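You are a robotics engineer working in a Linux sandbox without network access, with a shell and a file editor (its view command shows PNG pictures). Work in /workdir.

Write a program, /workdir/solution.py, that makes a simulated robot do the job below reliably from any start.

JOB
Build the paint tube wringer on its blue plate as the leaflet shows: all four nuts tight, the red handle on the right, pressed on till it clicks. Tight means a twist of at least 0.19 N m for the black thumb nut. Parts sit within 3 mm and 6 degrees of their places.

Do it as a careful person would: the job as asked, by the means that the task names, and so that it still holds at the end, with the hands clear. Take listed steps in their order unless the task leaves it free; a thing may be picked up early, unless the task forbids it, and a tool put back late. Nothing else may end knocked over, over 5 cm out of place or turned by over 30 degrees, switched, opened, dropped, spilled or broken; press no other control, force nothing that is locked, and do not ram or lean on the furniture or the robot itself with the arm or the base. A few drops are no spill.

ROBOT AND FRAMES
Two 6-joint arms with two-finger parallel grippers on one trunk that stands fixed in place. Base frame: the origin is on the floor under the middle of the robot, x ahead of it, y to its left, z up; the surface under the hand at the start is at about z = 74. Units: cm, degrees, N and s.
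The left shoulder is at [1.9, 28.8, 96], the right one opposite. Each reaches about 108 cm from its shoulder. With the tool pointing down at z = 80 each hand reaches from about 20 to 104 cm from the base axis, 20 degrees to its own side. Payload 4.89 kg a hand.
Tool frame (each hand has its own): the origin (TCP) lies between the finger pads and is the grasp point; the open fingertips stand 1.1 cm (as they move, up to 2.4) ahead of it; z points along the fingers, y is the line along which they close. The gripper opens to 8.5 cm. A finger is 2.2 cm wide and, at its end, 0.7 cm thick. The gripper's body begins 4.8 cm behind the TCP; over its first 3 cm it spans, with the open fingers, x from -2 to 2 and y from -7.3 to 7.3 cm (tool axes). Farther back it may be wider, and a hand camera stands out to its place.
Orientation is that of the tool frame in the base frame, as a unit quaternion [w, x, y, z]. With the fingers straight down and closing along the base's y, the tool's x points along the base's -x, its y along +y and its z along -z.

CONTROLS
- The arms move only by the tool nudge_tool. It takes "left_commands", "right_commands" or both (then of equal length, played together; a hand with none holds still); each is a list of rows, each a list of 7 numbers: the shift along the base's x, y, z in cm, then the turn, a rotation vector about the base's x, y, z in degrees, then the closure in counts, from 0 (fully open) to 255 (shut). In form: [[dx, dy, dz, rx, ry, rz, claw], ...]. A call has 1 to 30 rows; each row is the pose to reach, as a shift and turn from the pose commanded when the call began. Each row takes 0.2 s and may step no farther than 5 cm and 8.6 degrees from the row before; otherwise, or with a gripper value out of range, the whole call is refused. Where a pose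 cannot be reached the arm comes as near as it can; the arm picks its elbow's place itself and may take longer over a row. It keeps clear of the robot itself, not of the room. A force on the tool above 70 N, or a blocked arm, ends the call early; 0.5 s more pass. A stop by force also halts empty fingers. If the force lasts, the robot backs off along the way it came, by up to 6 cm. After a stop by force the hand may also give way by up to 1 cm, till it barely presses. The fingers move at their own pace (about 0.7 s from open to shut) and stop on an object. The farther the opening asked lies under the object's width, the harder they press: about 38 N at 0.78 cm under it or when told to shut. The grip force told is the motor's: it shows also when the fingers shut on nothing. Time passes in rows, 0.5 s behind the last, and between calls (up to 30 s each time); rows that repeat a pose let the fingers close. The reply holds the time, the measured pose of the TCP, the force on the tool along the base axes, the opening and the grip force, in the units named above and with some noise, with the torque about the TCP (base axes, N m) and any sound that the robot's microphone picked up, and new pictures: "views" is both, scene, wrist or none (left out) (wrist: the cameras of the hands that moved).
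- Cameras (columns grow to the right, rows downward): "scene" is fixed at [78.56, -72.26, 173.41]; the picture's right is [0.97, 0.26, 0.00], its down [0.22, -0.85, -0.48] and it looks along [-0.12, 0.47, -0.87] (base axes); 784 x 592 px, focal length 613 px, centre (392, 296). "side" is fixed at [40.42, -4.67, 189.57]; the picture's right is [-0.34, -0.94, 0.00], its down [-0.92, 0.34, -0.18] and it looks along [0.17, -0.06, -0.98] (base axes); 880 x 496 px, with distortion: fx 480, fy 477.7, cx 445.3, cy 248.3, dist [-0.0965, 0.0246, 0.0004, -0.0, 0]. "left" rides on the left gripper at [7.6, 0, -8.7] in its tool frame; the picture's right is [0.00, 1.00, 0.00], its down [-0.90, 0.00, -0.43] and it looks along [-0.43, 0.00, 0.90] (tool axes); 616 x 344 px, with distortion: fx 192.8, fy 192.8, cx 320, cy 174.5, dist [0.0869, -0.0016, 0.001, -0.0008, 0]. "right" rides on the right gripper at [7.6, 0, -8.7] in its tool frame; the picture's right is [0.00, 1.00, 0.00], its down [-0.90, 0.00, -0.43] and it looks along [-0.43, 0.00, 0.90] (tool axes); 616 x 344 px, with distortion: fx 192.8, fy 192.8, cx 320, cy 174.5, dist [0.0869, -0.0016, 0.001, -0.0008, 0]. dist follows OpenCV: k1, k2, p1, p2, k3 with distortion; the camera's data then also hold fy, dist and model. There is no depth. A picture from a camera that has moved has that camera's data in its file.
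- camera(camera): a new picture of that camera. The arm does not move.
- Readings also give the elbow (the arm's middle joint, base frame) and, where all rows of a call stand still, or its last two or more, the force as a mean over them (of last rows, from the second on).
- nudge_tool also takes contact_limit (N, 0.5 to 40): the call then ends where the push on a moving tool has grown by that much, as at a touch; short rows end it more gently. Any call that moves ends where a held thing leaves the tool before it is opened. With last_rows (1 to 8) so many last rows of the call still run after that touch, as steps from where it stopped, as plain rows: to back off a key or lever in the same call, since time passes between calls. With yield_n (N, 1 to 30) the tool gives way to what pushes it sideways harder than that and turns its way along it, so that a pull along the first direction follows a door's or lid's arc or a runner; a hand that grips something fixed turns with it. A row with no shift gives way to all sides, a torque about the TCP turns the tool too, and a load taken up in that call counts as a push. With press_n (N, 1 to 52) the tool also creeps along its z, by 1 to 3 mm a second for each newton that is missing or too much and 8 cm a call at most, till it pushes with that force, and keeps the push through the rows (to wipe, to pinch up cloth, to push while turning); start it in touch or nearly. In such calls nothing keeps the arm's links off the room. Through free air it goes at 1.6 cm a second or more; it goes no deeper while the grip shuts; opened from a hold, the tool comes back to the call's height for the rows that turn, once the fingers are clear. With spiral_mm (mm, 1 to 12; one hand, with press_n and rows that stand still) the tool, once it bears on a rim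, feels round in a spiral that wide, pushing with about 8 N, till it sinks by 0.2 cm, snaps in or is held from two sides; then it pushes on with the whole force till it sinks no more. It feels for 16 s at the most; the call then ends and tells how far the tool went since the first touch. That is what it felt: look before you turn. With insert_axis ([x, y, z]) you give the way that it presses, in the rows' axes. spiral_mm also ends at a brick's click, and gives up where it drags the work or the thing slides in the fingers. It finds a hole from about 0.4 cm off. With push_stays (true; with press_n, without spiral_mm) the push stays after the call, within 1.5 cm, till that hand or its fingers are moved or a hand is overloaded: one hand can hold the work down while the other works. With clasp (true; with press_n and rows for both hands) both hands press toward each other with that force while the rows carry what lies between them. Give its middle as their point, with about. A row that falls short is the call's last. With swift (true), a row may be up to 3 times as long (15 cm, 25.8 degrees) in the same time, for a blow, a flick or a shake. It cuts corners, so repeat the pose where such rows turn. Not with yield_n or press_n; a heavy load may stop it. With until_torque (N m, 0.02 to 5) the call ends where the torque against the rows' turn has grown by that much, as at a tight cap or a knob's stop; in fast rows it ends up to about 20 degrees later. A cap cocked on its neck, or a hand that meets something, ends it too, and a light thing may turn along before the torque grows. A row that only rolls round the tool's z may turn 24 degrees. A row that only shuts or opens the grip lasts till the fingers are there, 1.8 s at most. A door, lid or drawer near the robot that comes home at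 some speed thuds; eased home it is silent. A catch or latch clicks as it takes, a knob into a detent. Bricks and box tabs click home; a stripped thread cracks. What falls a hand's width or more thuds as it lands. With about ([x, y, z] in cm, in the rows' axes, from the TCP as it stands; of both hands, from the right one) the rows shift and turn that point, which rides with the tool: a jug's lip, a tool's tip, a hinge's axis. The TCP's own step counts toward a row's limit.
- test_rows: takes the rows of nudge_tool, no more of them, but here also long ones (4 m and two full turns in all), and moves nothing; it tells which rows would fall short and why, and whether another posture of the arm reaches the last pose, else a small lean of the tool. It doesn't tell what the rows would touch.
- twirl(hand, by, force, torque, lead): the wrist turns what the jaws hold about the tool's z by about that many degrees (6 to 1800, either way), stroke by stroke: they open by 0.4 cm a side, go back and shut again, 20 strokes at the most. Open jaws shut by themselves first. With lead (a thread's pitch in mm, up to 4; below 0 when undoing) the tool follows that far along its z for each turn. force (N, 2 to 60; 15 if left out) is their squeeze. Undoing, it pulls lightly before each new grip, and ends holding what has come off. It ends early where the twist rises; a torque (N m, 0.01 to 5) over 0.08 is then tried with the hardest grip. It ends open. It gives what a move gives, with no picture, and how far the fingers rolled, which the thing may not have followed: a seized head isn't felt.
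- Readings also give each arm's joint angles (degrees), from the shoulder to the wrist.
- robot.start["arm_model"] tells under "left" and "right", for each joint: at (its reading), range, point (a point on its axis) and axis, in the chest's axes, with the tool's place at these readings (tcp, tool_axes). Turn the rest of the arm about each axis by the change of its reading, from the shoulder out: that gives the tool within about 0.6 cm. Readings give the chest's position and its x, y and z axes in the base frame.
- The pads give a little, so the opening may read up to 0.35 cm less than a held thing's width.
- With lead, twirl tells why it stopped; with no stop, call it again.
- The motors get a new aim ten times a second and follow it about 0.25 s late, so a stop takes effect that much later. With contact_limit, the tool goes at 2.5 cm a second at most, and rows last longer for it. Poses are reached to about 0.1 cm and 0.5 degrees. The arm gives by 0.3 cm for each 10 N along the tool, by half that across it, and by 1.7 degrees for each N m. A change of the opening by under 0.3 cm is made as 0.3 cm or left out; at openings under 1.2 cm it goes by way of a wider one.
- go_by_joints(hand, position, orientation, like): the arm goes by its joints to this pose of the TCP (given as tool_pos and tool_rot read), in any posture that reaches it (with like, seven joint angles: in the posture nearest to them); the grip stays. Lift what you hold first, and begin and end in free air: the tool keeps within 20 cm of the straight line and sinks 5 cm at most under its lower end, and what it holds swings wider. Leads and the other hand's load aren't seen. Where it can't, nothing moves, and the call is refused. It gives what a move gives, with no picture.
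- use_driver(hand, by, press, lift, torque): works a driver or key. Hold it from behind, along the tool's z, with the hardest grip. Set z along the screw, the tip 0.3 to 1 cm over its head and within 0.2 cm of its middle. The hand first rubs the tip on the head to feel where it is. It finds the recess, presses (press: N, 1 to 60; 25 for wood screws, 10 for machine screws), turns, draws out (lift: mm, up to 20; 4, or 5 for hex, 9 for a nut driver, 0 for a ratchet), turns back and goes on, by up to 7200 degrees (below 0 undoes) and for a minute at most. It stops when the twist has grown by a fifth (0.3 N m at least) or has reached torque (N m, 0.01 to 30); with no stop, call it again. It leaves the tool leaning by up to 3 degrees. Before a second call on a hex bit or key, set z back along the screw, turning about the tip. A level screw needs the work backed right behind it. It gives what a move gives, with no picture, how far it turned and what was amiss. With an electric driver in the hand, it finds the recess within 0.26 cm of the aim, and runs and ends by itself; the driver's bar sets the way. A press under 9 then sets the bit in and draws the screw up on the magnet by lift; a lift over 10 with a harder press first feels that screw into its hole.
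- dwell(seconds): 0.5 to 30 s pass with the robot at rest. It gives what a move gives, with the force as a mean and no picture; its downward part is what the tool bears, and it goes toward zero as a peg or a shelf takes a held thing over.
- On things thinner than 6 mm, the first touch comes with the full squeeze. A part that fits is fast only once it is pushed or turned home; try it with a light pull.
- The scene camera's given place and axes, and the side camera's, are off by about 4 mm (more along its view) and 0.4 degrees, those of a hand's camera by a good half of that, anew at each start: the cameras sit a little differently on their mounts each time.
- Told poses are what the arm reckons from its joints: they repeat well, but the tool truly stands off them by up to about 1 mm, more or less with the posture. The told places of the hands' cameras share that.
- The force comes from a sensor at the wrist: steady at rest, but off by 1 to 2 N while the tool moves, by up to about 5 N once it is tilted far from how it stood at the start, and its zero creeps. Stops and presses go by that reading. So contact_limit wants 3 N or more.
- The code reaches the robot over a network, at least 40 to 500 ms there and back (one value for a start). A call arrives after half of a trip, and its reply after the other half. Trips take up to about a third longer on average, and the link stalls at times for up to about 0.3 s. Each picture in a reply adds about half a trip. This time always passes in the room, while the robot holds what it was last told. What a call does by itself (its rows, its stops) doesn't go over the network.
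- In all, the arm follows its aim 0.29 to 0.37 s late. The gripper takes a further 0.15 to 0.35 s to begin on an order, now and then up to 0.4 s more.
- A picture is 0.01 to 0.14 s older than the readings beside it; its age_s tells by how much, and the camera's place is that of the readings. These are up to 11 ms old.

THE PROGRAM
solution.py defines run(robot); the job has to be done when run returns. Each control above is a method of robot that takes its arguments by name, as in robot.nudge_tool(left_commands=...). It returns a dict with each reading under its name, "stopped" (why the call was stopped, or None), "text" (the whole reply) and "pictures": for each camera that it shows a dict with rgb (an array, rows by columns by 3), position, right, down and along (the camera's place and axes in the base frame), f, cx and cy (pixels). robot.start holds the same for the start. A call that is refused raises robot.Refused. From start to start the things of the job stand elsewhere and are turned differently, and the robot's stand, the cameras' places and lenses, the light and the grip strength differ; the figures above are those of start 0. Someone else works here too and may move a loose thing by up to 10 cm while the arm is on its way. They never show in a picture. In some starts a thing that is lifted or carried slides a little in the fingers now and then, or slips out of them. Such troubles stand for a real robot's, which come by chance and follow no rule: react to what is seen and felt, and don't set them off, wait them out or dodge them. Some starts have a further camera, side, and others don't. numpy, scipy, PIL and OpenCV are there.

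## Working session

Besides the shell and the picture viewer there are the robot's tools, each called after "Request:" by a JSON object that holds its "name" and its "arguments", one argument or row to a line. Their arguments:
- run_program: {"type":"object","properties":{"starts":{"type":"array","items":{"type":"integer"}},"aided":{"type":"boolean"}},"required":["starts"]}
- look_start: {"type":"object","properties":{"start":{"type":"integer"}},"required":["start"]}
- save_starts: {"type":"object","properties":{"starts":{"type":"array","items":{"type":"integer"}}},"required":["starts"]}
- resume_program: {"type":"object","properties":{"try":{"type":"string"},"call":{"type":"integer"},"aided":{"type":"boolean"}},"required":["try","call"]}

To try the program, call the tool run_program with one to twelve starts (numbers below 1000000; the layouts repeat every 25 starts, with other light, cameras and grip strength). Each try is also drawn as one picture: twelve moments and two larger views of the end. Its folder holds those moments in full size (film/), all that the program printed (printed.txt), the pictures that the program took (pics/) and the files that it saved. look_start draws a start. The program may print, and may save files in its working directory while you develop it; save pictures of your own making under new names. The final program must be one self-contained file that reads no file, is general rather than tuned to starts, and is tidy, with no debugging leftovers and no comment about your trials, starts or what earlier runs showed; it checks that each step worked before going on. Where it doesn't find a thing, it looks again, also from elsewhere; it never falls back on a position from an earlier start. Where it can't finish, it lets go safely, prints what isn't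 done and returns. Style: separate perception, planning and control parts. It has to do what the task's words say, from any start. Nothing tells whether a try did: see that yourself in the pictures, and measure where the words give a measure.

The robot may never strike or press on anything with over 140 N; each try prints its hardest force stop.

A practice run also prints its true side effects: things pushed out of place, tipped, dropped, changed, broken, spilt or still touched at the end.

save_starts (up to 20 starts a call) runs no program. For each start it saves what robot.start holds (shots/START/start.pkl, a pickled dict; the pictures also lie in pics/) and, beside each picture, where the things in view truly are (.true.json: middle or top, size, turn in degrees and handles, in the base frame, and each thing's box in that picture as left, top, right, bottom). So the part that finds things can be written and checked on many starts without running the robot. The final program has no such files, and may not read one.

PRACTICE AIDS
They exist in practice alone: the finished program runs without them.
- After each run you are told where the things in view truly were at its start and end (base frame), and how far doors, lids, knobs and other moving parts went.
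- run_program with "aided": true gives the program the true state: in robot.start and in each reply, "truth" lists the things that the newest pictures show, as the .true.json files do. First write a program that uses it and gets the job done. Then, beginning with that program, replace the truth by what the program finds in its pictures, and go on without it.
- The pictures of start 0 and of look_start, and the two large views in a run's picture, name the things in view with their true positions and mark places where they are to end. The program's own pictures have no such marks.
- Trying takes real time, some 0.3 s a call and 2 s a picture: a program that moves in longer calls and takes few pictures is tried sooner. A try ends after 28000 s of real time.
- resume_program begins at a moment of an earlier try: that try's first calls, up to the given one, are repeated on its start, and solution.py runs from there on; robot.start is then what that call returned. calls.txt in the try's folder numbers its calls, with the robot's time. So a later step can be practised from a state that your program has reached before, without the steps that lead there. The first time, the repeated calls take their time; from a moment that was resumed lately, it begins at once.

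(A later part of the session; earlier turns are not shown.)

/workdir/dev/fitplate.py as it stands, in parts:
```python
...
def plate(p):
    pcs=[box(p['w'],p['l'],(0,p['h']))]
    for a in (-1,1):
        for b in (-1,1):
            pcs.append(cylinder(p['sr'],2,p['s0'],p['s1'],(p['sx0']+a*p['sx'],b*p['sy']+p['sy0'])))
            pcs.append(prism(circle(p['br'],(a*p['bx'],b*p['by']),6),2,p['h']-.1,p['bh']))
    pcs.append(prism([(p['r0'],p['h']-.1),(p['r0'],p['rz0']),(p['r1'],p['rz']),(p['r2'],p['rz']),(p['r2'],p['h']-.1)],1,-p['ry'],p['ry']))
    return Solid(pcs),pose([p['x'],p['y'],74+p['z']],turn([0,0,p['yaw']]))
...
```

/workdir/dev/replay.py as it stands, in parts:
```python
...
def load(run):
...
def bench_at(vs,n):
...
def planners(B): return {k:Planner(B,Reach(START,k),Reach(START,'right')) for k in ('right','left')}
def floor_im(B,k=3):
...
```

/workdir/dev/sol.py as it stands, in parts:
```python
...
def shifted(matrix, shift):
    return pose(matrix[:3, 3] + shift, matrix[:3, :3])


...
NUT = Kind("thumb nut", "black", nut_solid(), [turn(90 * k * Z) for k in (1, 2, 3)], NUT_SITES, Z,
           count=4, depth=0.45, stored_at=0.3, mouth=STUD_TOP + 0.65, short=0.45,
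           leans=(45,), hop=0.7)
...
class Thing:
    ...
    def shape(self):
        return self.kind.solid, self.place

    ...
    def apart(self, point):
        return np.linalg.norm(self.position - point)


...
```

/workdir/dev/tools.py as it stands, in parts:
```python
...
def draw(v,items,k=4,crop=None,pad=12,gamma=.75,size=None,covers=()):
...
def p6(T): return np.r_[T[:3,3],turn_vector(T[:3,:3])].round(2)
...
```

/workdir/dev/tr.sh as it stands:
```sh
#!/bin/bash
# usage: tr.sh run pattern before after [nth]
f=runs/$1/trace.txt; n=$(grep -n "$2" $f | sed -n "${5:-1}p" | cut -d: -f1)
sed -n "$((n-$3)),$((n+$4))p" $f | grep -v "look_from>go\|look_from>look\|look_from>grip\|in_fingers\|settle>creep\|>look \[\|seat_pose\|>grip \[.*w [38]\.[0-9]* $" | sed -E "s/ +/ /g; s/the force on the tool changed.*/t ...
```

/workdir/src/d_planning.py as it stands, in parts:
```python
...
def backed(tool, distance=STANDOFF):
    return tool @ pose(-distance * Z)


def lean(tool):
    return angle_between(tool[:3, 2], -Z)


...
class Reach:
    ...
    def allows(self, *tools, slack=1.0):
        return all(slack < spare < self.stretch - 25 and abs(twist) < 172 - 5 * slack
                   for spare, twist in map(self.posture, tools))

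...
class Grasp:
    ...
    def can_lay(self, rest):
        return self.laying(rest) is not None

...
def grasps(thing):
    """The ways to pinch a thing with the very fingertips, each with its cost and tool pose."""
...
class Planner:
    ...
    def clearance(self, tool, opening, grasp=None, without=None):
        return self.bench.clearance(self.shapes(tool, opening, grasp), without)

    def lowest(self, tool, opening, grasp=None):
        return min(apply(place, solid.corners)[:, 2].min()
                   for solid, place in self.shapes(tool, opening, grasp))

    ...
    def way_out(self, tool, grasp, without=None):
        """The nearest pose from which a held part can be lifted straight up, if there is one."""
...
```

Request:
{"name": "run_program", "arguments": {
  "starts": [112,115,119,120,121,122,123,124,125,126,127,128],
  "aided": true
}}

```text
start 112: the program ran to its end; ended at 1890 s after 559 calls; force stops 0; side effects: none; picture: runs/021_start112/film.png
truly, at the start (base frame, cm): wringer cheek middle [91.3, -24.7, 77.1], turned -21.0 degrees; bronze bearing block middle [86.4, -8.3, 74.7], turned 49.0 degrees; black spacer block middle [60.4, -14.7, 75.2], turned 28.0 degrees; white bearing block middle [74.3, -7.8, 74.7], turned 84.0 degrees; red bridge bar middle [72.0, -41.5, 76.1], turned -90.0 degrees; wringer cheek middle [91.4, 13.2, 77.1], turned -122.0 degrees; bronze bearing block middle [59.0, 10.4, 74.7], turned 152.0 degrees; black spacer block middle [85.6, -2.0, 75.2], turned -63.0 degrees; white bearing block middle [78.9, 7.7, 74.7], turned -116.0 degrees; red bridge bar middle [72.0, -46.3, 76.1], turned -90.0 degrees; silver roller middle [82.9, -42.8, 76.7], turned 135.0 degrees; gold roller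 middle [87.9, -45.5, 76.7], turned 115.0 degrees; black thumb nut middle [59.2, -45.3, 74.6], turned 77.0 degrees; black thumb nut middle [73.9, -50.1, 75.4], turned 144.0 degrees; black thumb nut middle [53.9, -43.8, 74.6], turned 101.0 degrees; black thumb nut middle [74.8, -57.5, 75.4], turned -90.0 degrees
truly, at the end (base frame, cm): wringer cheek middle [78.5, -18.7, 77.9], turned 90.0 degrees; bronze bearing block middle [78.6, -18.7, 76.3], turned 90.0 degrees; black spacer block middle [78.5, -18.7, 78.3], turned 90.0 degrees; white bearing block middle [78.6, -18.8, 80.3], turned 90.0 degrees; red bridge bar middle [78.5, -18.7, 81.6], turned -90.0 degrees; wringer cheek middle [78.5, -29.3, 77.9], turned -90.0 degrees; bronze bearing block middle [78.5, -29.3, 76.3], turned 90.0 degrees; black spacer block middle [78.5, -29.4, 78.3], turned -90.0 degrees; white bearing block middle [78.5, -29.4, 80.3], turned -90.0 degrees; red bridge bar middle [78.4, -29.4, 81.6], turned -90.0 degrees; silver roller middle [78.5, -24.0, 77.1], turned 76.0 degrees; gold roller middle [78.5, -24.8, 79.6], turned 86.0 degrees; black thumb nut middle [81.1, -29.3, 82.7], turned 70.0 degrees; black thumb nut middle [81.1, -18.7, 82.7], turned -169.0 degrees; black thumb nut middle [75.9, -29.3, 82.7], turned 106.0 degrees; black thumb nut middle [75.9, -18.7, 82.7], turned -85.0 degrees
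The wringer is built.
calls 559 time 1889.9 cpu 142

start 115: the program ran to its end; ended at 2006 s after 601 calls; force stops 0; side effects: none; picture: runs/021_start115/film.png
truly, at the start (base frame, cm): wringer cheek middle [84.9, -19.7, 77.1], turned 176.0 degrees; bronze bearing block middle [72.7, 25.1, 74.7], turned 172.0 degrees; black spacer block middle [67.1, 7.0, 75.2], turned 151.0 degrees; white bearing block middle [85.7, 12.8, 74.7], turned -110.0 degrees; red bridge bar middle [58.3, -26.1, 76.1], turned -99.0 degrees; wringer cheek middle [68.5, 14.4, 77.1], turned -91.0 degrees; bronze bearing block middle [66.5, 21.5, 74.7], turned 43.0 degrees; black spacer block middle [85.5, -1.0, 75.2], turned -78.0 degrees; white bearing block middle [73.4, 7.6, 74.7], turned -90.0 degrees; red bridge bar middle [57.6, -30.8, 76.1], turned -99.0 degrees; silver roller middle [78.8, -34.2, 76.7], turned 176.0 degrees; gold roller middle [84.3, -33.0, 76.7], turned 156.0 degrees; black thumb nut middle [51.7, -36.9, 75.4], turned -72.0 degrees; black thumb nut middle [56.6, -35.6, 75.4], turned 141.0 degrees; black thumb nut middle [53.1, -41.5, 75.4], turned -99.0 degrees; black thumb nut middle [60.5, -45.4, 75.1], turned -109.0 degrees
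truly, at the end (base frame, cm): wringer cheek middle [73.5, -3.7, 77.9], turned -90.0 degrees; bronze bearing block middle [73.6, -14.3, 76.3], turned 90.0 degrees; black spacer block middle [73.5, -14.3, 78.3], turned 90.0 degrees; white bearing block middle [73.6, -14.3, 80.3], turned -90.0 degrees; red bridge bar middle [73.5, -3.7, 81.6], turned -90.0 degrees; wringer cheek middle [73.5, -14.3, 77.9], turned -90.0 degrees; bronze bearing block middle [73.5, -3.7, 76.3], turned 90.0 degrees; black spacer block middle [73.5, -3.7, 78.3], turned -90.0 degrees; white bearing block middle [73.5, -3.7, 80.3], turned -90.0 degrees; red bridge bar middle [73.5, -14.3, 81.6], turned -90.0 degrees; silver roller middle [73.5, -9.0, 77.1], turned 124.0 degrees; gold roller middle [73.6, -9.8, 79.6], turned 94.0 degrees; black thumb nut middle [76.1, -14.3, 82.7], turned -78.0 degrees; black thumb nut middle [76.1, -3.7, 82.7], turned 138.0 degrees; black thumb nut middle [70.9, -3.7, 82.7], turned -104.0 degrees; black thumb nut middle [70.9, -14.3, 82.7], turned -60.0 degrees
cheek: it did not go down into its seat
The wringer is built.
calls 601 time 2006.3 cpu 163

start 119: the program ran to its end; ended at 1946 s after 606 calls; force stops 0; side effects: none; picture: runs/021_start119/film.png
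truly, at the start (base frame, cm): wringer cheek middle [66.9, -2.8, 77.1], turned 32.0 degrees; bronze bearing block middle [80.2, 10.0, 74.7], turned -12.0 degrees; black spacer block middle [77.4, 30.3, 75.2], turned -76.0 degrees; white bearing block middle [87.2, -13.6, 74.7], turned -51.0 degrees; red bridge bar middle [71.8, -29.2, 76.1], turned -95.0 degrees; wringer cheek middle [62.2, -15.3, 77.1], turned 110.0 degrees; bronze bearing block middle [86.8, 8.7, 74.7], turned 135.0 degrees; black spacer block middle [89.4, 1.9, 75.2], turned -140.0 degrees; white bearing block middle [57.8, 17.2, 74.7], turned 52.0 degrees; red bridge bar middle [71.4, -34.0, 76.1], turned -95.0 degrees; silver roller middle [83.4, -28.5, 76.7], turned -179.0 degrees; gold roller middle [88.8, -26.8, 76.7], turned 161.0 degrees; black thumb nut middle [55.3, -35.3, 74.6], turned 10.0 degrees; black thumb nut middle [73.7, -39.9, 75.4], turned -95.0 degrees; black thumb nut middle [67.4, -48.1, 75.0], turned 5.0 degrees; black thumb nut middle [84.9, -44.3, 74.6], turned 101.0 degrees
truly, at the end (base frame, cm): wringer cheek middle [78.5, -3.7, 77.9], turned 90.0 degrees; bronze bearing block middle [78.5, -3.7, 76.3], turned -90.0 degrees; black spacer block middle [78.5, -14.3, 78.3], turned -90.0 degrees; white bearing block middle [78.4, -3.7, 80.3], turned -90.0 degrees; red bridge bar middle [78.5, -3.7, 81.6], turned -90.0 degrees; wringer cheek middle [78.5, -14.3, 77.9], turned 90.0 degrees; bronze bearing block middle [78.5, -14.3, 76.3], turned 90.0 degrees; black spacer block middle [78.5, -3.7, 78.3], turned -90.0 degrees; white bearing block middle [78.5, -14.3, 80.3], turned 90.0 degrees; red bridge bar middle [78.5, -14.3, 81.6], turned -90.0 degrees; silver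 roller middle [78.5, -9.0, 77.1], turned 22.0 degrees; gold roller middle [78.5, -9.8, 79.6], turned 69.0 degrees; black thumb nut middle [81.1, -14.3, 82.7], turned 4.0 degrees; black thumb nut middle [81.1, -3.7, 82.7], turned -96.0 degrees; black thumb nut middle [75.9, -14.3, 82.7], turned 90.0 degrees; black thumb nut middle [75.9, -3.7, 82.7], turned 90.0 degrees
The wringer is built.
calls 606 time 1946.0 cpu 156

start 120: the program ran to its end; ended at 2111 s after 595 calls; force stops 0; side effects: none; picture: runs/021_start120/film.png
truly, at the start (base frame, cm): wringer cheek middle [75.9, -2.7, 77.1], turned 103.0 degrees; bronze bearing block middle [59.8, 10.6, 74.7], turned -47.0 degrees; black spacer block middle [63.3, -25.9, 75.2], turned -143.0 degrees; white bearing block middle [78.1, -33.2, 74.7], turned 70.0 degrees; red bridge bar middle [73.8, -40.0, 76.1], turned -85.0 degrees; wringer cheek middle [91.5, -25.0, 77.1], turned -175.0 degrees; bronze bearing block middle [66.3, -8.7, 74.7], turned 179.0 degrees; black spacer block middle [65.6, -16.8, 75.2], turned 0.0 degrees; white bearing block middle [88.1, -16.1, 74.7], turned 167.0 degrees; red bridge bar middle [74.2, -44.8, 76.1], turned -85.0 degrees; silver roller middle [84.9, -43.7, 76.7], turned 159.0 degrees; gold roller middle [90.6, -44.1, 76.7], turned 139.0 degrees; black thumb nut middle [58.5, -31.7, 74.6], turned -51.0 degrees; black thumb nut middle [78.6, -48.6, 75.4], turned 154.0 degrees; black thumb nut middle [62.1, -43.0, 74.6], turned 64.0 degrees; black thumb nut middle [77.9, -55.8, 75.4], turned -85.0 degrees
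truly, at the end (base frame, cm): wringer cheek middle [78.6, -24.3, 77.9], turned 90.0 degrees; bronze bearing block middle [78.6, -24.3, 76.3], turned -90.0 degrees; black spacer block middle [78.5, -24.3, 78.3], turned -90.0 degrees; white bearing block middle [78.5, -24.3, 80.3], turned 90.0 degrees; red bridge bar middle [78.5, -13.7, 81.6], turned -90.0 degrees; wringer cheek middle [78.5, -13.7, 77.9], turned -90.0 degrees; bronze bearing block middle [78.5, -13.7, 76.3], turned 90.0 degrees; black spacer block middle [78.5, -13.6, 78.3], turned -90.0 degrees; white bearing block middle [78.5, -13.7, 80.3], turned 90.0 degrees; red bridge bar middle [78.5, -24.3, 81.6], turned -90.0 degrees; silver roller middle [78.5, -19.0, 77.1], turned 8.0 degrees; gold roller middle [78.6, -19.8, 79.6], turned 78.0 degrees; black thumb nut middle [81.1, -13.7, 82.7], turned -76.0 degrees; black thumb nut middle [75.9, -13.7, 82.7], turned 149.0 degrees; black thumb nut middle [81.1, -24.3, 82.7], turned 59.0 degrees; black thumb nut middle [75.9, -24.3, 82.7], turned -56.0 degrees
bronze block: it has slipped out of the fingers
thumb nut: it has slipped out of the fingers
The wringer is built.
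calls 595 time 2110.6 cpu 150

start 121: the program ran to its end; ended at 2065 s after 575 calls; force stops 0; side effects: none; picture: runs/021_start121/film.png
truly, at the start (base frame, cm): wringer cheek middle [77.2, 2.7, 77.1], turned -97.0 degrees; bronze bearing block middle [87.8, 12.7, 74.7], turned -172.0 degrees; black spacer block middle [77.8, -4.8, 75.2], turned -23.0 degrees; white bearing block middle [64.3, 8.0, 74.7], turned 54.0 degrees; red bridge bar middle [59.1, -31.3, 76.1], turned -92.0 degrees; wringer cheek middle [96.0, 10.1, 77.1], turned 27.0 degrees; bronze bearing block middle [58.6, -21.1, 74.7], turned 72.0 degrees; black spacer block middle [85.8, -14.4, 75.2], turned -129.0 degrees; white bearing block middle [61.0, -12.4, 74.7], turned -141.0 degrees; red bridge bar middle [58.9, -36.1, 76.1], turned -92.0 degrees; silver roller middle [76.7, -38.2, 76.7], turned 145.0 degrees; gold roller middle [82.1, -40.0, 76.7], turned 125.0 degrees; black thumb nut middle [56.0, -41.7, 75.4], turned -92.0 degrees; black thumb nut middle [61.5, -41.9, 75.4], turned -92.0 degrees; black thumb nut middle [53.9, -46.6, 75.4], turned -125.0 degrees; black thumb nut middle [82.0, -55.5, 74.6], turned 83.0 degrees
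truly, at the end (base frame, cm): wringer cheek middle [73.5, -13.7, 77.9], turned -90.0 degrees; bronze bearing block middle [73.5, -24.4, 76.3], turned 90.0 degrees; black spacer block middle [73.5, -24.3, 78.3], turned -90.0 degrees; white bearing block middle [73.5, -24.3, 80.3], turned 90.0 degrees; red bridge bar middle [73.6, -13.7, 81.6], turned -90.0 degrees; wringer cheek middle [73.5, -24.3, 77.9], turned 90.0 degrees; bronze bearing block middle [73.5, -13.8, 76.3], turned 90.0 degrees; black spacer block middle [73.5, -13.7, 78.3], turned -90.0 degrees; white bearing block middle [73.4, -13.8, 80.3], turned -90.0 degrees; red bridge bar middle [73.5, -24.3, 81.6], turned -90.0 degrees; silver roller middle [73.5, -19.0, 77.1], turned 10.0 degrees; gold roller middle [73.4, -19.8, 79.6], turned 179.0 degrees; black thumb nut middle [76.1, -24.3, 82.7], turned -99.0 degrees; black thumb nut middle [76.1, -13.7, 82.7], turned -96.0 degrees; black thumb nut middle [70.9, -13.7, 82.7], turned -138.0 degrees; black thumb nut middle [70.9, -24.3, 82.7], turned 73.0 degrees
The wringer is built.
calls 575 time 2064.8 cpu 154

start 122: the program ran to its end; ended at 2094 s after 667 calls; force stops 0; side effects: none; picture: runs/021_start122/film.png
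truly, at the start (base frame, cm): wringer cheek middle [60.6, 5.6, 77.1], turned 71.0 degrees; bronze bearing block middle [64.9, 11.1, 74.7], turned -159.0 degrees; black spacer block middle [65.6, -7.8, 75.2], turned 48.0 degrees; white bearing block middle [79.8, 0.2, 74.7], turned -161.0 degrees; red bridge bar middle [72.5, -29.8, 76.1], turned -90.0 degrees; wringer cheek middle [86.4, -12.3, 77.1], turned -32.0 degrees; bronze bearing block middle [87.3, 7.0, 74.7], turned 117.0 degrees; black spacer block middle [83.2, 18.9, 75.2], turned -33.0 degrees; white bearing block middle [106.9, 13.1, 74.7], turned -125.0 degrees; red bridge bar middle [72.5, -34.6, 76.1], turned -90.0 degrees; silver roller middle [83.2, -32.1, 76.7], turned 158.0 degrees; gold roller middle [88.8, -32.6, 76.7], turned 138.0 degrees; black thumb nut middle [52.6, -29.0, 74.6], turned 75.0 degrees; black thumb nut middle [76.3, -41.6, 75.4], turned -169.0 degrees; black thumb nut middle [52.5, -47.2, 74.6], turned -21.0 degrees; black thumb nut middle [70.4, -44.7, 75.4], turned 37.0 degrees
truly, at the end (base frame, cm): wringer cheek middle [78.5, -19.3, 77.9], turned 90.0 degrees; bronze bearing block middle [78.5, -19.3, 76.3], turned 90.0 degrees; black spacer block middle [78.6, -8.7, 78.3], turned 90.0 degrees; white bearing block middle [78.6, -8.7, 80.3], turned 90.0 degrees; red bridge bar middle [78.5, -8.7, 81.6], turned -90.0 degrees; wringer cheek middle [78.5, -8.7, 77.9], turned 90.0 degrees; bronze bearing block middle [78.6, -8.7, 76.3], turned 90.0 degrees; black spacer block middle [78.5, -19.3, 78.3], turned -90.0 degrees; white bearing block middle [78.5, -19.3, 80.3], turned -90.0 degrees; red bridge bar middle [78.4, -19.3, 81.6], turned -90.0 degrees; silver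 roller middle [78.6, -14.1, 77.1], turned 112.0 degrees; gold roller middle [78.6, -14.8, 79.6], turned 89.0 degrees; black thumb nut middle [81.1, -19.3, 82.7], turned 49.0 degrees; black thumb nut middle [81.1, -8.7, 82.7], turned -177.0 degrees; black thumb nut middle [75.9, -19.3, 82.7], turned -11.0 degrees; black thumb nut middle [75.9, -8.7, 82.7], turned 28.0 degrees
cheek: it did not go down into its seat
cheek: it has slipped out of the fingers
bronze block: it is no longer where it was
silver roller: it has slipped out of the fingers
The wringer is built.
calls 667 time 2093.8 cpu 185

start 123: the program ran to its end; ended at 2159 s after 645 calls; force stops 0; side effects: none; picture: runs/021_start123/film.png
truly, at the start (base frame, cm): wringer cheek middle [103.1, 11.7, 77.1], turned -3.0 degrees; bronze bearing block middle [71.7, -15.9, 74.7], turned 32.0 degrees; black spacer block middle [66.0, 3.5, 75.2], turned 108.0 degrees; white bearing block middle [93.8, -20.9, 74.7], turned -64.0 degrees; red bridge bar middle [78.6, -41.8, 76.1], turned -89.0 degrees; wringer cheek middle [64.0, -11.6, 77.1], turned 122.0 degrees; bronze bearing block middle [76.4, 1.1, 74.7], turned -59.0 degrees; black spacer block middle [88.2, -31.9, 75.2], turned 106.0 degrees; white bearing block middle [93.4, 17.6, 74.7], turned -129.0 degrees; red bridge bar middle [78.7, -46.6, 76.1], turned -89.0 degrees; silver roller middle [90.0, -41.8, 76.7], turned 136.0 degrees; gold roller middle [95.0, -44.4, 76.7], turned 116.0 degrees; black thumb nut middle [66.9, -39.1, 74.6], turned -51.0 degrees; black thumb nut middle [78.7, -52.2, 75.4], turned -124.0 degrees; black thumb nut middle [63.8, -51.9, 74.6], turned -25.0 degrees; black thumb nut middle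 [80.2, -59.0, 75.4], turned 126.0 degrees
truly, at the end (base frame, cm): wringer cheek middle [83.5, -24.3, 77.9], turned 90.0 degrees; bronze bearing block middle [83.5, -13.6, 76.3], turned 90.0 degrees; black spacer block middle [83.5, -24.3, 78.3], turned 90.0 degrees; white bearing block middle [83.4, -13.6, 80.3], turned -90.0 degrees; red bridge bar middle [83.5, -13.7, 81.6], turned -90.0 degrees; wringer cheek middle [83.5, -13.7, 77.9], turned 90.0 degrees; bronze bearing block middle [83.5, -24.3, 76.3], turned -90.0 degrees; black spacer block middle [83.4, -13.6, 78.3], turned 90.0 degrees; white bearing block middle [83.5, -24.3, 80.3], turned -90.0 degrees; red bridge bar middle [83.5, -24.3, 81.6], turned -90.0 degrees; silver roller middle [83.5, -19.0, 77.1], turned 1.0 degrees; gold roller middle [83.5, -19.9, 79.6], turned 90.0 degrees; black thumb nut middle [86.1, -13.7, 82.7], turned -58.0 degrees; black thumb nut middle [86.1, -24.3, 82.7], turned -134.0 degrees; black thumb nut middle [80.9, -13.7, 82.7], turned -17.0 degrees; black thumb nut middle [80.9, -24.3, 82.7], turned 133.0 degrees
black spacer: it has slipped out of the fingers
black spacer: it has slipped out of the fingers
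The wringer is built.
calls 645 time 2158.8 cpu 182

start 124: the program ran to its end; ended at 2013 s after 613 calls; force stops 0; side effects: none; picture: runs/021_start124/film.png
truly, at the start (base frame, cm): wringer cheek middle [75.0, -2.3, 77.1], turned -95.0 degrees; bronze bearing block middle [68.4, -24.5, 74.7], turned 133.0 degrees; black spacer block middle [80.7, 3.7, 75.2], turned -131.0 degrees; white bearing block middle [91.0, -10.2, 74.7], turned -154.0 degrees; red bridge bar middle [73.5, -39.7, 76.1], turned -90.0 degrees; wringer cheek middle [92.2, -22.1, 77.1], turned 143.0 degrees; bronze bearing block middle [63.1, -10.9, 74.7], turned -110.0 degrees; black spacer block middle [53.8, 7.5, 75.2], turned -105.0 degrees; white bearing block middle [79.2, 15.5, 74.7], turned 24.0 degrees; red bridge bar middle [73.5, -44.5, 76.1], turned -90.0 degrees; silver roller middle [84.6, -41.4, 76.7], turned 174.0 degrees; gold roller middle [90.2, -40.3, 76.7], turned 154.0 degrees; black thumb nut middle [56.5, -42.2, 74.6], turned 132.0 degrees; black thumb nut middle [69.7, -49.0, 75.4], turned 100.0 degrees; black thumb nut middle [65.8, -48.8, 74.6], turned 70.0 degrees; black thumb nut middle [76.3, -55.7, 75.4], turned -90.0 degrees
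truly, at the end (base frame, cm): wringer cheek middle [78.5, -24.3, 77.9], turned -90.0 degrees; bronze bearing block middle [78.5, -13.7, 76.3], turned 90.0 degrees; black spacer block middle [78.5, -13.7, 78.3], turned -90.0 degrees; white bearing block middle [78.5, -13.8, 80.3], turned -90.0 degrees; red bridge bar middle [78.6, -13.7, 81.6], turned -90.0 degrees; wringer cheek middle [78.5, -13.8, 77.9], turned -90.0 degrees; bronze bearing block middle [78.5, -24.3, 76.3], turned -90.0 degrees; black spacer block middle [78.5, -24.3, 78.3], turned -90.0 degrees; white bearing block middle [78.5, -24.3, 80.3], turned 90.0 degrees; red bridge bar middle [78.6, -24.3, 81.6], turned -90.0 degrees; silver roller middle [78.5, -18.8, 77.1], turned -18.0 degrees; gold roller middle [78.4, -19.8, 79.6], turned 43.0 degrees; black thumb nut middle [81.1, -24.3, 82.7], turned 131.0 degrees; black thumb nut middle [81.1, -13.7, 82.7], turned 100.0 degrees; black thumb nut middle [75.9, -13.7, 82.7], turned 54.0 degrees; black thumb nut middle [75.9, -24.3, 82.7], turned -79.0 degrees
white block: it has slipped out of the fingers
white block: it has slipped out of the fingers
red bar: it has slipped out of the fingers
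thumb nut: it has slipped out of the fingers
The wringer is built.
calls 613 time 2012.6 cpu 186

start 125: the program ran to its end; ended at 2047 s after 616 calls; force stops 0; side effects: none; picture: runs/021_start125/film.png
truly, at the start (base frame, cm): wringer cheek middle [85.0, -13.3, 77.1], turned 10.0 degrees; bronze bearing block middle [56.1, -9.0, 74.7], turned 48.0 degrees; black spacer block middle [76.6, 9.9, 75.2], turned 41.0 degrees; white bearing block middle [50.9, 4.7, 74.7], turned -43.0 degrees; red bridge bar middle [67.7, -32.0, 76.1], turned -88.0 degrees; wringer cheek middle [85.2, -1.1, 77.1], turned 85.0 degrees; bronze bearing block middle [72.5, 2.8, 74.7], turned 8.0 degrees; black spacer block middle [87.6, 16.2, 75.2], turned -144.0 degrees; white bearing block middle [76.4, 18.2, 74.7], turned -25.0 degrees; red bridge bar middle [67.9, -36.8, 76.1], turned -88.0 degrees; silver roller middle [80.1, -31.8, 76.7], turned 136.0 degrees; gold roller middle [85.1, -34.4, 76.7], turned 116.0 degrees; black thumb nut middle [53.8, -23.7, 74.6], turned 23.0 degrees; black thumb nut middle [56.1, -37.7, 74.6], turned -56.0 degrees; black thumb nut middle [57.2, -52.9, 74.6], turned -55.0 degrees; black thumb nut middle [73.9, -46.4, 75.1], turned -178.0 degrees
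truly, at the end (base frame, cm): wringer cheek middle [73.5, -8.7, 77.9], turned 90.0 degrees; bronze bearing block middle [73.5, -8.7, 76.3], turned 90.0 degrees; black spacer block middle [73.5, -8.7, 78.3], turned 90.0 degrees; white bearing block middle [73.5, -8.7, 80.3], turned -90.0 degrees; red bridge bar middle [73.6, -8.6, 81.6], turned -90.0 degrees; wringer cheek middle [73.5, -19.3, 77.9], turned 90.0 degrees; bronze bearing block middle [73.5, -19.3, 76.3], turned -90.0 degrees; black spacer block middle [73.5, -19.3, 78.3], turned -90.0 degrees; white bearing block middle [73.5, -19.3, 80.3], turned -90.0 degrees; red bridge bar middle [73.6, -19.3, 81.6], turned -91.0 degrees; silver roller middle [73.5, -14.1, 77.1], turned 26.0 degrees; gold roller middle [73.5, -14.8, 79.6], turned 165.0 degrees; black thumb nut middle [76.1, -8.7, 82.7], turned 3.0 degrees; black thumb nut middle [76.1, -19.3, 82.7], turned -60.0 degrees; black thumb nut middle [70.9, -19.3, 82.7], turned -47.0 degrees; black thumb nut middle [70.9, -8.7, 82.7], turned 136.0 degrees
bronze block: it is no longer where it was
The wringer is built.
calls 616 time 2046.7 cpu 166

start 126: the program ran to its end; ended at 2184 s after 654 calls; force stops 0; side effects: none; picture: runs/021_start126/film.png
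truly, at the start (base frame, cm): wringer cheek middle [75.9, 12.2, 77.1], turned 137.0 degrees; bronze bearing block middle [60.6, -11.7, 74.7], turned 170.0 degrees; black spacer block middle [52.5, -9.6, 75.2], turned -93.0 degrees; white bearing block middle [67.8, 25.1, 74.7], turned -152.0 degrees; red bridge bar middle [67.2, -30.8, 76.1], turned -99.0 degrees; wringer cheek middle [89.4, 30.2, 77.1], turned -159.0 degrees; bronze bearing block middle [75.6, 21.4, 74.7], turned 81.0 degrees; black spacer block middle [83.2, -1.5, 75.2], turned -33.0 degrees; white bearing block middle [70.6, 5.5, 74.7], turned 51.0 degrees; red bridge bar middle [66.4, -35.6, 76.1], turned -99.0 degrees; silver roller middle [79.4, -31.1, 76.7], turned 130.0 degrees; gold roller middle [84.1, -34.2, 76.7], turned 110.0 degrees; black thumb nut middle [47.3, -25.1, 74.6], turned 72.0 degrees; black thumb nut middle [68.2, -41.6, 75.4], turned -99.0 degrees; black thumb nut middle [54.7, -37.9, 74.6], turned 105.0 degrees; black thumb nut middle [61.7, -45.6, 75.4], turned -65.0 degrees
truly, at the end (base frame, cm): wringer cheek middle [73.4, -3.7, 77.9], turned -90.0 degrees; bronze bearing block middle [73.5, -3.7, 76.3], turned 90.0 degrees; black spacer block middle [73.5, -14.3, 78.3], turned -90.0 degrees; white bearing block middle [73.5, -14.3, 80.3], turned -90.0 degrees; red bridge bar middle [73.5, -3.6, 81.6], turned -90.0 degrees; wringer cheek middle [73.5, -14.3, 77.9], turned -90.0 degrees; bronze bearing block middle [73.5, -14.3, 76.3], turned 90.0 degrees; black spacer block middle [73.5, -3.7, 78.3], turned -90.0 degrees; white bearing block middle [73.4, -3.7, 80.3], turned 90.0 degrees; red bridge bar middle [73.5, -14.3, 81.6], turned -90.0 degrees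; silver roller middle [73.5, -9.1, 77.1], turned 0.0 degrees; gold roller middle [73.4, -9.8, 79.6], turned 179.0 degrees; black thumb nut middle [76.1, -3.7, 82.7], turned 46.0 degrees; black thumb nut middle [76.1, -14.3, 82.7], turned -104.0 degrees; black thumb nut middle [70.9, -3.7, 82.7], turned 95.0 degrees; black thumb nut middle [70.9, -14.3, 82.7], turned -76.0 degrees
bronze block: it has slipped out of the fingers
black spacer: it has slipped out of the fingers
The wringer is built.
calls 654 time 2184.3 cpu 167

start 127: the program ran to its end; ended at 1745 s after 550 calls; force stops 0; side effects: none; picture: runs/021_start127/film.png
truly, at the start (base frame, cm): wringer cheek middle [56.1, -21.8, 77.1], turned 40.0 degrees; bronze bearing block middle [58.7, -34.0, 74.7], turned 52.0 degrees; black spacer block middle [62.6, -11.5, 75.2], turned -59.0 degrees; white bearing block middle [64.9, 1.2, 74.7], turned -4.0 degrees; red bridge bar middle [67.8, -45.2, 76.1], turned -92.0 degrees; wringer cheek middle [85.3, -29.6, 77.1], turned 86.0 degrees; bronze bearing block middle [78.8, 2.0, 74.7], turned 113.0 degrees; black spacer block middle [81.2, -8.4, 75.2], turned 60.0 degrees; white bearing block middle [75.7, -9.2, 74.7], turned -11.0 degrees; red bridge bar middle [67.6, -50.0, 76.1], turned -92.0 degrees; silver roller middle [80.8, -45.6, 76.7], turned 173.0 degrees; gold roller middle [86.4, -44.6, 76.7], turned 153.0 degrees; black thumb nut middle [55.7, -46.1, 74.6], turned 15.0 degrees; black thumb nut middle [69.5, -54.9, 75.4], turned -96.0 degrees; black thumb nut middle [53.9, -53.8, 74.6], turned -162.0 degrees; black thumb nut middle [70.1, -61.3, 75.4], turned -92.0 degrees
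truly, at the end (base frame, cm): wringer cheek middle [73.5, -29.3, 77.9], turned 90.0 degrees; bronze bearing block middle [73.5, -18.7, 76.3], turned 90.0 degrees; black spacer block middle [73.5, -18.7, 78.3], turned -90.0 degrees; white bearing block middle [73.5, -29.3, 80.3], turned -90.0 degrees; red bridge bar middle [73.6, -18.7, 81.6], turned -90.0 degrees; wringer cheek middle [73.6, -18.7, 77.9], turned 90.0 degrees; bronze bearing block middle [73.5, -29.3, 76.3], turned 90.0 degrees; black spacer block middle [73.5, -29.4, 78.3], turned 90.0 degrees; white bearing block middle [73.5, -18.7, 80.3], turned -90.0 degrees; red bridge bar middle [73.5, -29.4, 81.6], turned -90.0 degrees; silver roller middle [73.5, -24.1, 77.1], turned 68.0 degrees; gold roller middle [73.5, -24.8, 79.6], turned 89.0 degrees; black thumb nut middle [76.1, -18.7, 82.7], turned 7.0 degrees; black thumb nut middle [76.1, -29.3, 82.7], turned -79.0 degrees; black thumb nut middle [70.9, -18.7, 82.7], turned -155.0 degrees; black thumb nut middle [70.9, -29.3, 82.7], turned -87.0 degrees
The wringer is built.
calls 550 time 1745.2 cpu 184

start 128: the program ran to its end; ended at 3970 s after 1152 calls; force stops 0; side effects: none; picture: runs/021_start128/film.png
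truly, at the start (base frame, cm): wringer cheek middle [95.2, -22.9, 77.1], turned -120.0 degrees; bronze bearing block middle [94.8, -12.2, 74.7], turned -81.0 degrees; black spacer block middle [67.4, -6.2, 75.2], turned -126.0 degrees; white bearing block middle [89.1, 14.9, 74.7], turned -69.0 degrees; red bridge bar middle [77.6, -36.6, 76.1], turned -91.0 degrees; wringer cheek middle [79.8, 4.5, 77.1], turned -28.0 degrees; bronze bearing block middle [87.0, -4.5, 74.7], turned -28.0 degrees; black spacer block middle [67.9, -14.9, 75.2], turned 122.0 degrees; white bearing block middle [99.3, 11.6, 74.7], turned 69.0 degrees; red bridge bar middle [77.5, -41.4, 76.1], turned -91.0 degrees; silver roller middle [88.4, -43.4, 76.7], turned 163.0 degrees; gold roller middle [94.1, -43.4, 76.7], turned 143.0 degrees; black thumb nut middle [68.9, -40.0, 74.6], turned 42.0 degrees; black thumb nut middle [81.8, -47.7, 75.4], turned -37.0 degrees; black thumb nut middle [76.7, -55.7, 75.1], turned 48.0 degrees; black thumb nut middle [81.6, -53.8, 75.4], turned -110.0 degrees
truly, at the end (base frame, cm): wringer cheek middle [83.6, -24.3, 77.9], turned -90.0 degrees; bronze bearing block middle [83.5, -24.3, 76.3], turned -90.0 degrees; black spacer block middle [83.6, -24.3, 78.3], turned -90.0 degrees; white bearing block middle [83.6, -13.7, 80.3], turned -90.0 degrees; red bridge bar middle [83.5, -13.7, 81.6], turned -90.0 degrees; wringer cheek middle [83.5, -13.7, 77.9], turned 90.0 degrees; bronze bearing block middle [83.5, -13.7, 76.3], turned -90.0 degrees; black spacer block middle [83.5, -13.7, 78.3], turned -90.0 degrees; white bearing block middle [83.6, -24.3, 80.3], turned -90.0 degrees; red bridge bar middle [83.4, -24.3, 81.6], turned -90.0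 degrees; silver roller middle [83.5, -18.9, 77.1], turned 0.0 degrees; gold roller middle [83.6, -19.8, 79.6], turned -92.0 degrees; black thumb nut middle [86.1, -13.7, 82.7], turned 32.0 degrees; black thumb nut middle [86.1, -24.3, 82.7], turned -45.0 degrees; black thumb nut middle [100.0, -13.1, 75.1], turned -72.0 degrees; black thumb nut middle [80.9, -13.7, 82.7], turned -126.0 degrees
bronze block: it is no longer where it was
silver roller: it has slipped out of the fingers
black spacer: it has slipped out of the fingers
white block: it has slipped out of the fingers
white block: it has slipped out of the fingers
thumb nut: it has slipped out of the fingers
thumb nut: it lies where the fingers cannot take it
thumb nut: it lies where the fingers cannot take it
thumb nut: it lies where the fingers cannot take it
thumb nut: it lies where the fingers cannot take it
thumb nut: it lies where the fingers cannot take it
thumb nut: it lies where the fingers cannot take it
thumb nut: it lies where the fingers cannot take it
thumb nut: it lies where the fingers cannot take it
thumb nut: it lies where the fingers cannot take it
thumb nut: it lies where the fingers cannot take it
thumb nut: it lies where the fingers cannot take it
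thumb nut: it lies where the fingers cannot take it
thumb nut: it lies where the fingers cannot take it
thumb nut: it lies where the fingers cannot take it
thumb nut: it lies where the fingers cannot take it
thumb nut: it lies where the fingers cannot take it
thumb nut: it lies where the fingers cannot take it
thumb nut: it lies where the fingers cannot take it
thumb nut: it lies where the fingers cannot take it
Stopped: the thumb nut could not be fitted. Not done: thumb nut, red handle
calls 1152 time 3970.0 cpu 858
```

```bash
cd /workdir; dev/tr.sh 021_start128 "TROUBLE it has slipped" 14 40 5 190
```

```text
#797 2486s r fetch>pick_up>go [ 76.17 -60.65 83.09] ln54 F [ 4. -2.4 1.7] w 3.66 
#798 2489s r fetch>pick_up>go [ 76. -60.67 78.81] ln54 F [ 3.4 -2.7 2.2] w 3.66 
 = seen_again thumb nut [ 76.69 -55.79 75.14 53.67 -8.44 3.23] tilt54 sc0.78 ev0 TRUE-[ 0.01 0.09 -0.04] tilt 54
#803 2497s r fetch>pick_up>feel [ 76.46 -57.61 76.4 ] ln54 F [ 4.4 -2.7 1.6] w 3.66 
#804 2498s r fetch>pick_up>squeeze>grip [ 76.46 -57.62 76.4 ] ln54 F [ 4.7 -2.5 1.8] w 2.29 
#806 2501s r fetch>pick_up>lift_out [ 76.46 -57.62 78.46] ln54 F [ 3.9 -2.6 0.8] w 2.29 
#807 2505s r fit>lower_into>line_up>go [ 79.61 -34.25 87.67] ln16 F [ 2. -1.8 1. ] w 1.37 ['heard: thud', 'stopped in row 15 (right hand): the held thing left the tool; the commanded pose is
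 ! TROUBLE it has slipped out of the fingers
#808 2506s r recover>withdraw [ 79.63 -34.24 87.66] ln16 F [ 1.5 -2. 0.6] w 1.37 
 = search 
 thumb nut [ 94.2 -2.54 74.68 -50.79 -92.37 92.37] tilt90 sc0.53 ev6 TRUE-[ 5.8 -10.56 0.42] tilt 90
 = locate thumb nut [ 94.2 -2.54 74.68 -50.79 -92.37 92.37] tilt90 sc0.00 ev-0 TRUE-[ 5.8 -10.56 0.42] tilt 90
 = search 
 thumb nut [ 86.99 -25.88 80.96 -0. -0. -3.09] tilt0 sc0.55 ev3 TRUE-[-0.89 1.58 1.74] tilt 0
 = locate thumb nut [ 85.98 -25.13 81.65 0. 0. 5.14] tilt0 sc0.00 ev0 TRUE-[0.12 0.83 1.05] tilt 0
 = search 
 thumb nut [100.37 -12.83 75.21 -60.06 -82.02 82.02] tilt90 sc0.76 ev64 TRUE-[-0.37 -0.27 -0.11] tilt 90
```

```bash
cd /workdir && for s in 115 122; do echo == $s; dev/tr.sh 021_start$s "did not go down" 26 2 1 190; done
```

```text
== 115
#68 181s r fetch>pick_up>go [68.41 14.42 83.24] ln0 F [-0.5 0.5 0.2] w 8.44 
 = seen_again cheek [68.56 14.39 77.22 0. 0. -1.1 ] tilt0 sc0.53 ev0 TRUE-[-0.06 0.01 -0.12] tilt 0
#73 189s r fetch>pick_up>feel [68.6 14.36 79.27] ln0 F [-0.6 0.2 -0.3] w 8.44 
#74 190s r fetch>pick_up>squeeze>grip [68.6 14.36 79.29] ln1 F [-0.9 0.1 1. ] w 7.6 
#76 193s r fetch>pick_up>lift_out [68.56 14.34 81.25] ln0 F [ 0.3 1.1 -2.2] w 7.6 
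#77 197s r fit>lower_into>line_up>go [ 73.57 -14.34 90.03] ln0 F [-0.9 1. -2.2] w 7.6 
 = slide np.float64(-0.014855678799385489)
#82 203s r fit>lower_into>feel [ 73.48 -14.32 88.63] ln0 F [ 0.7 1.2 -2.5] w 7.6 ['stopped in row 3 (right hand): touch
#83 216s r fit>lower_into>feel_round [ 73.48 -14.33 80.67] ln0 F [-0.4 1.3 -1.6] w 7.6 
#84 219s r fit>lower_into>lift [ 73.49 -14.35 89.05] ln0 F [-0.3 0.8 -2.5] w 7.6 
 ! TROUBLE it did not go down into its seat
#85 221s r recover>lift_out [ 73.5 -14.34 91.07] ln0 F [-0.1 0.2 -2.4] w 7.6 
 = set_down_pose [ 57. -11.03 79.21 -127.08 127.08 0.45]
== 122
#72 171s r fetch>pick_up>go [60.59 5.59 83.24] ln0 F [-0.2 1.2 1.1] w 8.42 
 = seen_again cheek [ 60.63 5.63 77.18 0. -0. -18.57] tilt0 sc0.64 ev0 TRUE-[-0.03 -0.03 -0.08] tilt 0
#77 178s r fetch>pick_up>feel [60.62 5.64 79.22] ln0 F [0. 0.3 0.2] w 8.42 
#78 179s r fetch>pick_up>squeeze>grip [60.61 5.61 79.34] ln0 F [-1. 0.9 2. ] w 7.6 
#80 182s r fetch>pick_up>lift_out [60.66 5.65 81.26] ln0 F [-0.3 -0.1 -1.9] w 7.6 
#81 186s r fit>lower_into>line_up>go [ 78.49 -19.34 89.98] ln1 F [ 0. 1.3 -1.8] w 7.6 
 = slide np.float64(-0.017431593763632198)
#86 196s r fit>lower_into>feel [ 78.53 -19.22 80.77] ln0 F [-0.1 0.6 -0.6] w 7.6 ['stopped in row 23 (right hand): touch
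#87 200s r fit>lower_into>feel_round [ 78.44 -19.33 80.76] ln0 F [ 1.3 1.5 -2. ] w 7.6 ['the right tool went since the first touch: [-0.13, -0.11, -0.02]', 'stopped in row 3 (right hand): it
#88 203s r fit>lower_into>lift [ 78.42 -19.35 89.04] ln0 F [-1. 1.1 -1.4] w 7.6 
 ! TROUBLE it did not go down into its seat
#89 205s r recover>lift_out [ 78.41 -19.34 91.01] ln0 F [-0.7 0.2 -1.2] w 7.6 
 = set_down_pose [ 61. -18.99 79.18 127.17 -127.17 0.24]
```

```bash
cd /workdir && export OMP_NUM_THREADS=1 && grep "^#87 " runs/021_start122/trace.txt; grep "^#83 " runs/021_start115/trace.txt;  grep "locate thumb" runs/021_start128/trace.txt | tail -3; cat > /tmp/n1.py <<'E'
import sys; sys.path.insert(0,'/workdir/dev')
from replay import *
vs=load('021_start128'); B=bench_at(vs,vs[-1].n)
th=min([t for t in B.loose if t.kind is NUT],key=lambda t:t.apart((100,-13,75))); print(p6(th.place),B.plate.position)
ims=[draw(v,[th.shape],crop=[0,0,616,344],k=1.3) for v in vs[-2:]]
f=floor_im(B,3); 
a=np.hstack(ims); b=np.hstack(f); b=cv2.resize(b,(a.shape[1],int(b.shape[0]*a.shape[1]/b.shape[1])))
cv2.imwrite('/tmp/n1.png',np.vstack([a,b]))
P=planners(B)['right']
from collections import Counter
c=Counter()
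for cost,g,tool in grasps(th):
    m=0.04
    if not P.lowest(tool,g.width)>B.level+m-.15: c['low']+=1
    elif not P.reach.allows(tool,shifted(tool,2*Z),backed(tool)): c['reach']+=1
    elif not P.clearance(tool,g.width,without=th)>m: c['clear']+=1
    elif not all(P.clearance(backed(tool,b),g.opening)>m for b in (0,2,4)): c['approach']+=1
    elif P.way_out(tool,g,th) is None: c['out']+=1
    else: c['ok']+=1; print(g.width,lean(tool),[g.can_lay(r) for r in NUT.lays])
print(c)
E
timeout 500 python -u /tmp/n1.py | tail -20
```

```text
#87 200s r fit>lower_into>feel_round [ 78.44 -19.33  80.76] yaw90 ln0 F [ 1.3  1.5 -2. ] w 7.6 ['the right tool went since the first touch: [-0.13, -0.11, -0.02]', 'stopped in row 3 (right hand): it sank and bears again, or is held from two sides; the commanded pose is now t']
#83 216s r fit>lower_into>feel_round [ 73.48 -14.33  80.67] yaw90 ln0 F [-0.4  1.3 -1.6] w 7.6 
   = locate thumb nut [ 99.99 -12.98  75.17 -24.07  86.77   5.31] tilt90 sc0.76 ev76 TRUE-[ 0.01 -0.12 -0.07] tilt 90 cpu1.9
   = locate thumb nut [100.03 -12.97  75.16 -66.16  59.61 -45.66] tilt86 sc0.72 ev61 TRUE-[-0.03 -0.13 -0.06] tilt 90 cpu1.8
   = locate thumb nut [  99.99  -12.97   75.22 -118.37  -17.26 -118.37] tilt90 sc0.73 ev66 TRUE-[ 0.01 -0.13 -0.12] tilt 90 cpu1.8
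[100.03 -12.97  75.16 -66.16  59.61 -45.66] [ 82.496 -18.89   73.974]
Counter({'low': 1354, 'reach': 1204, 'clear': 142})
```

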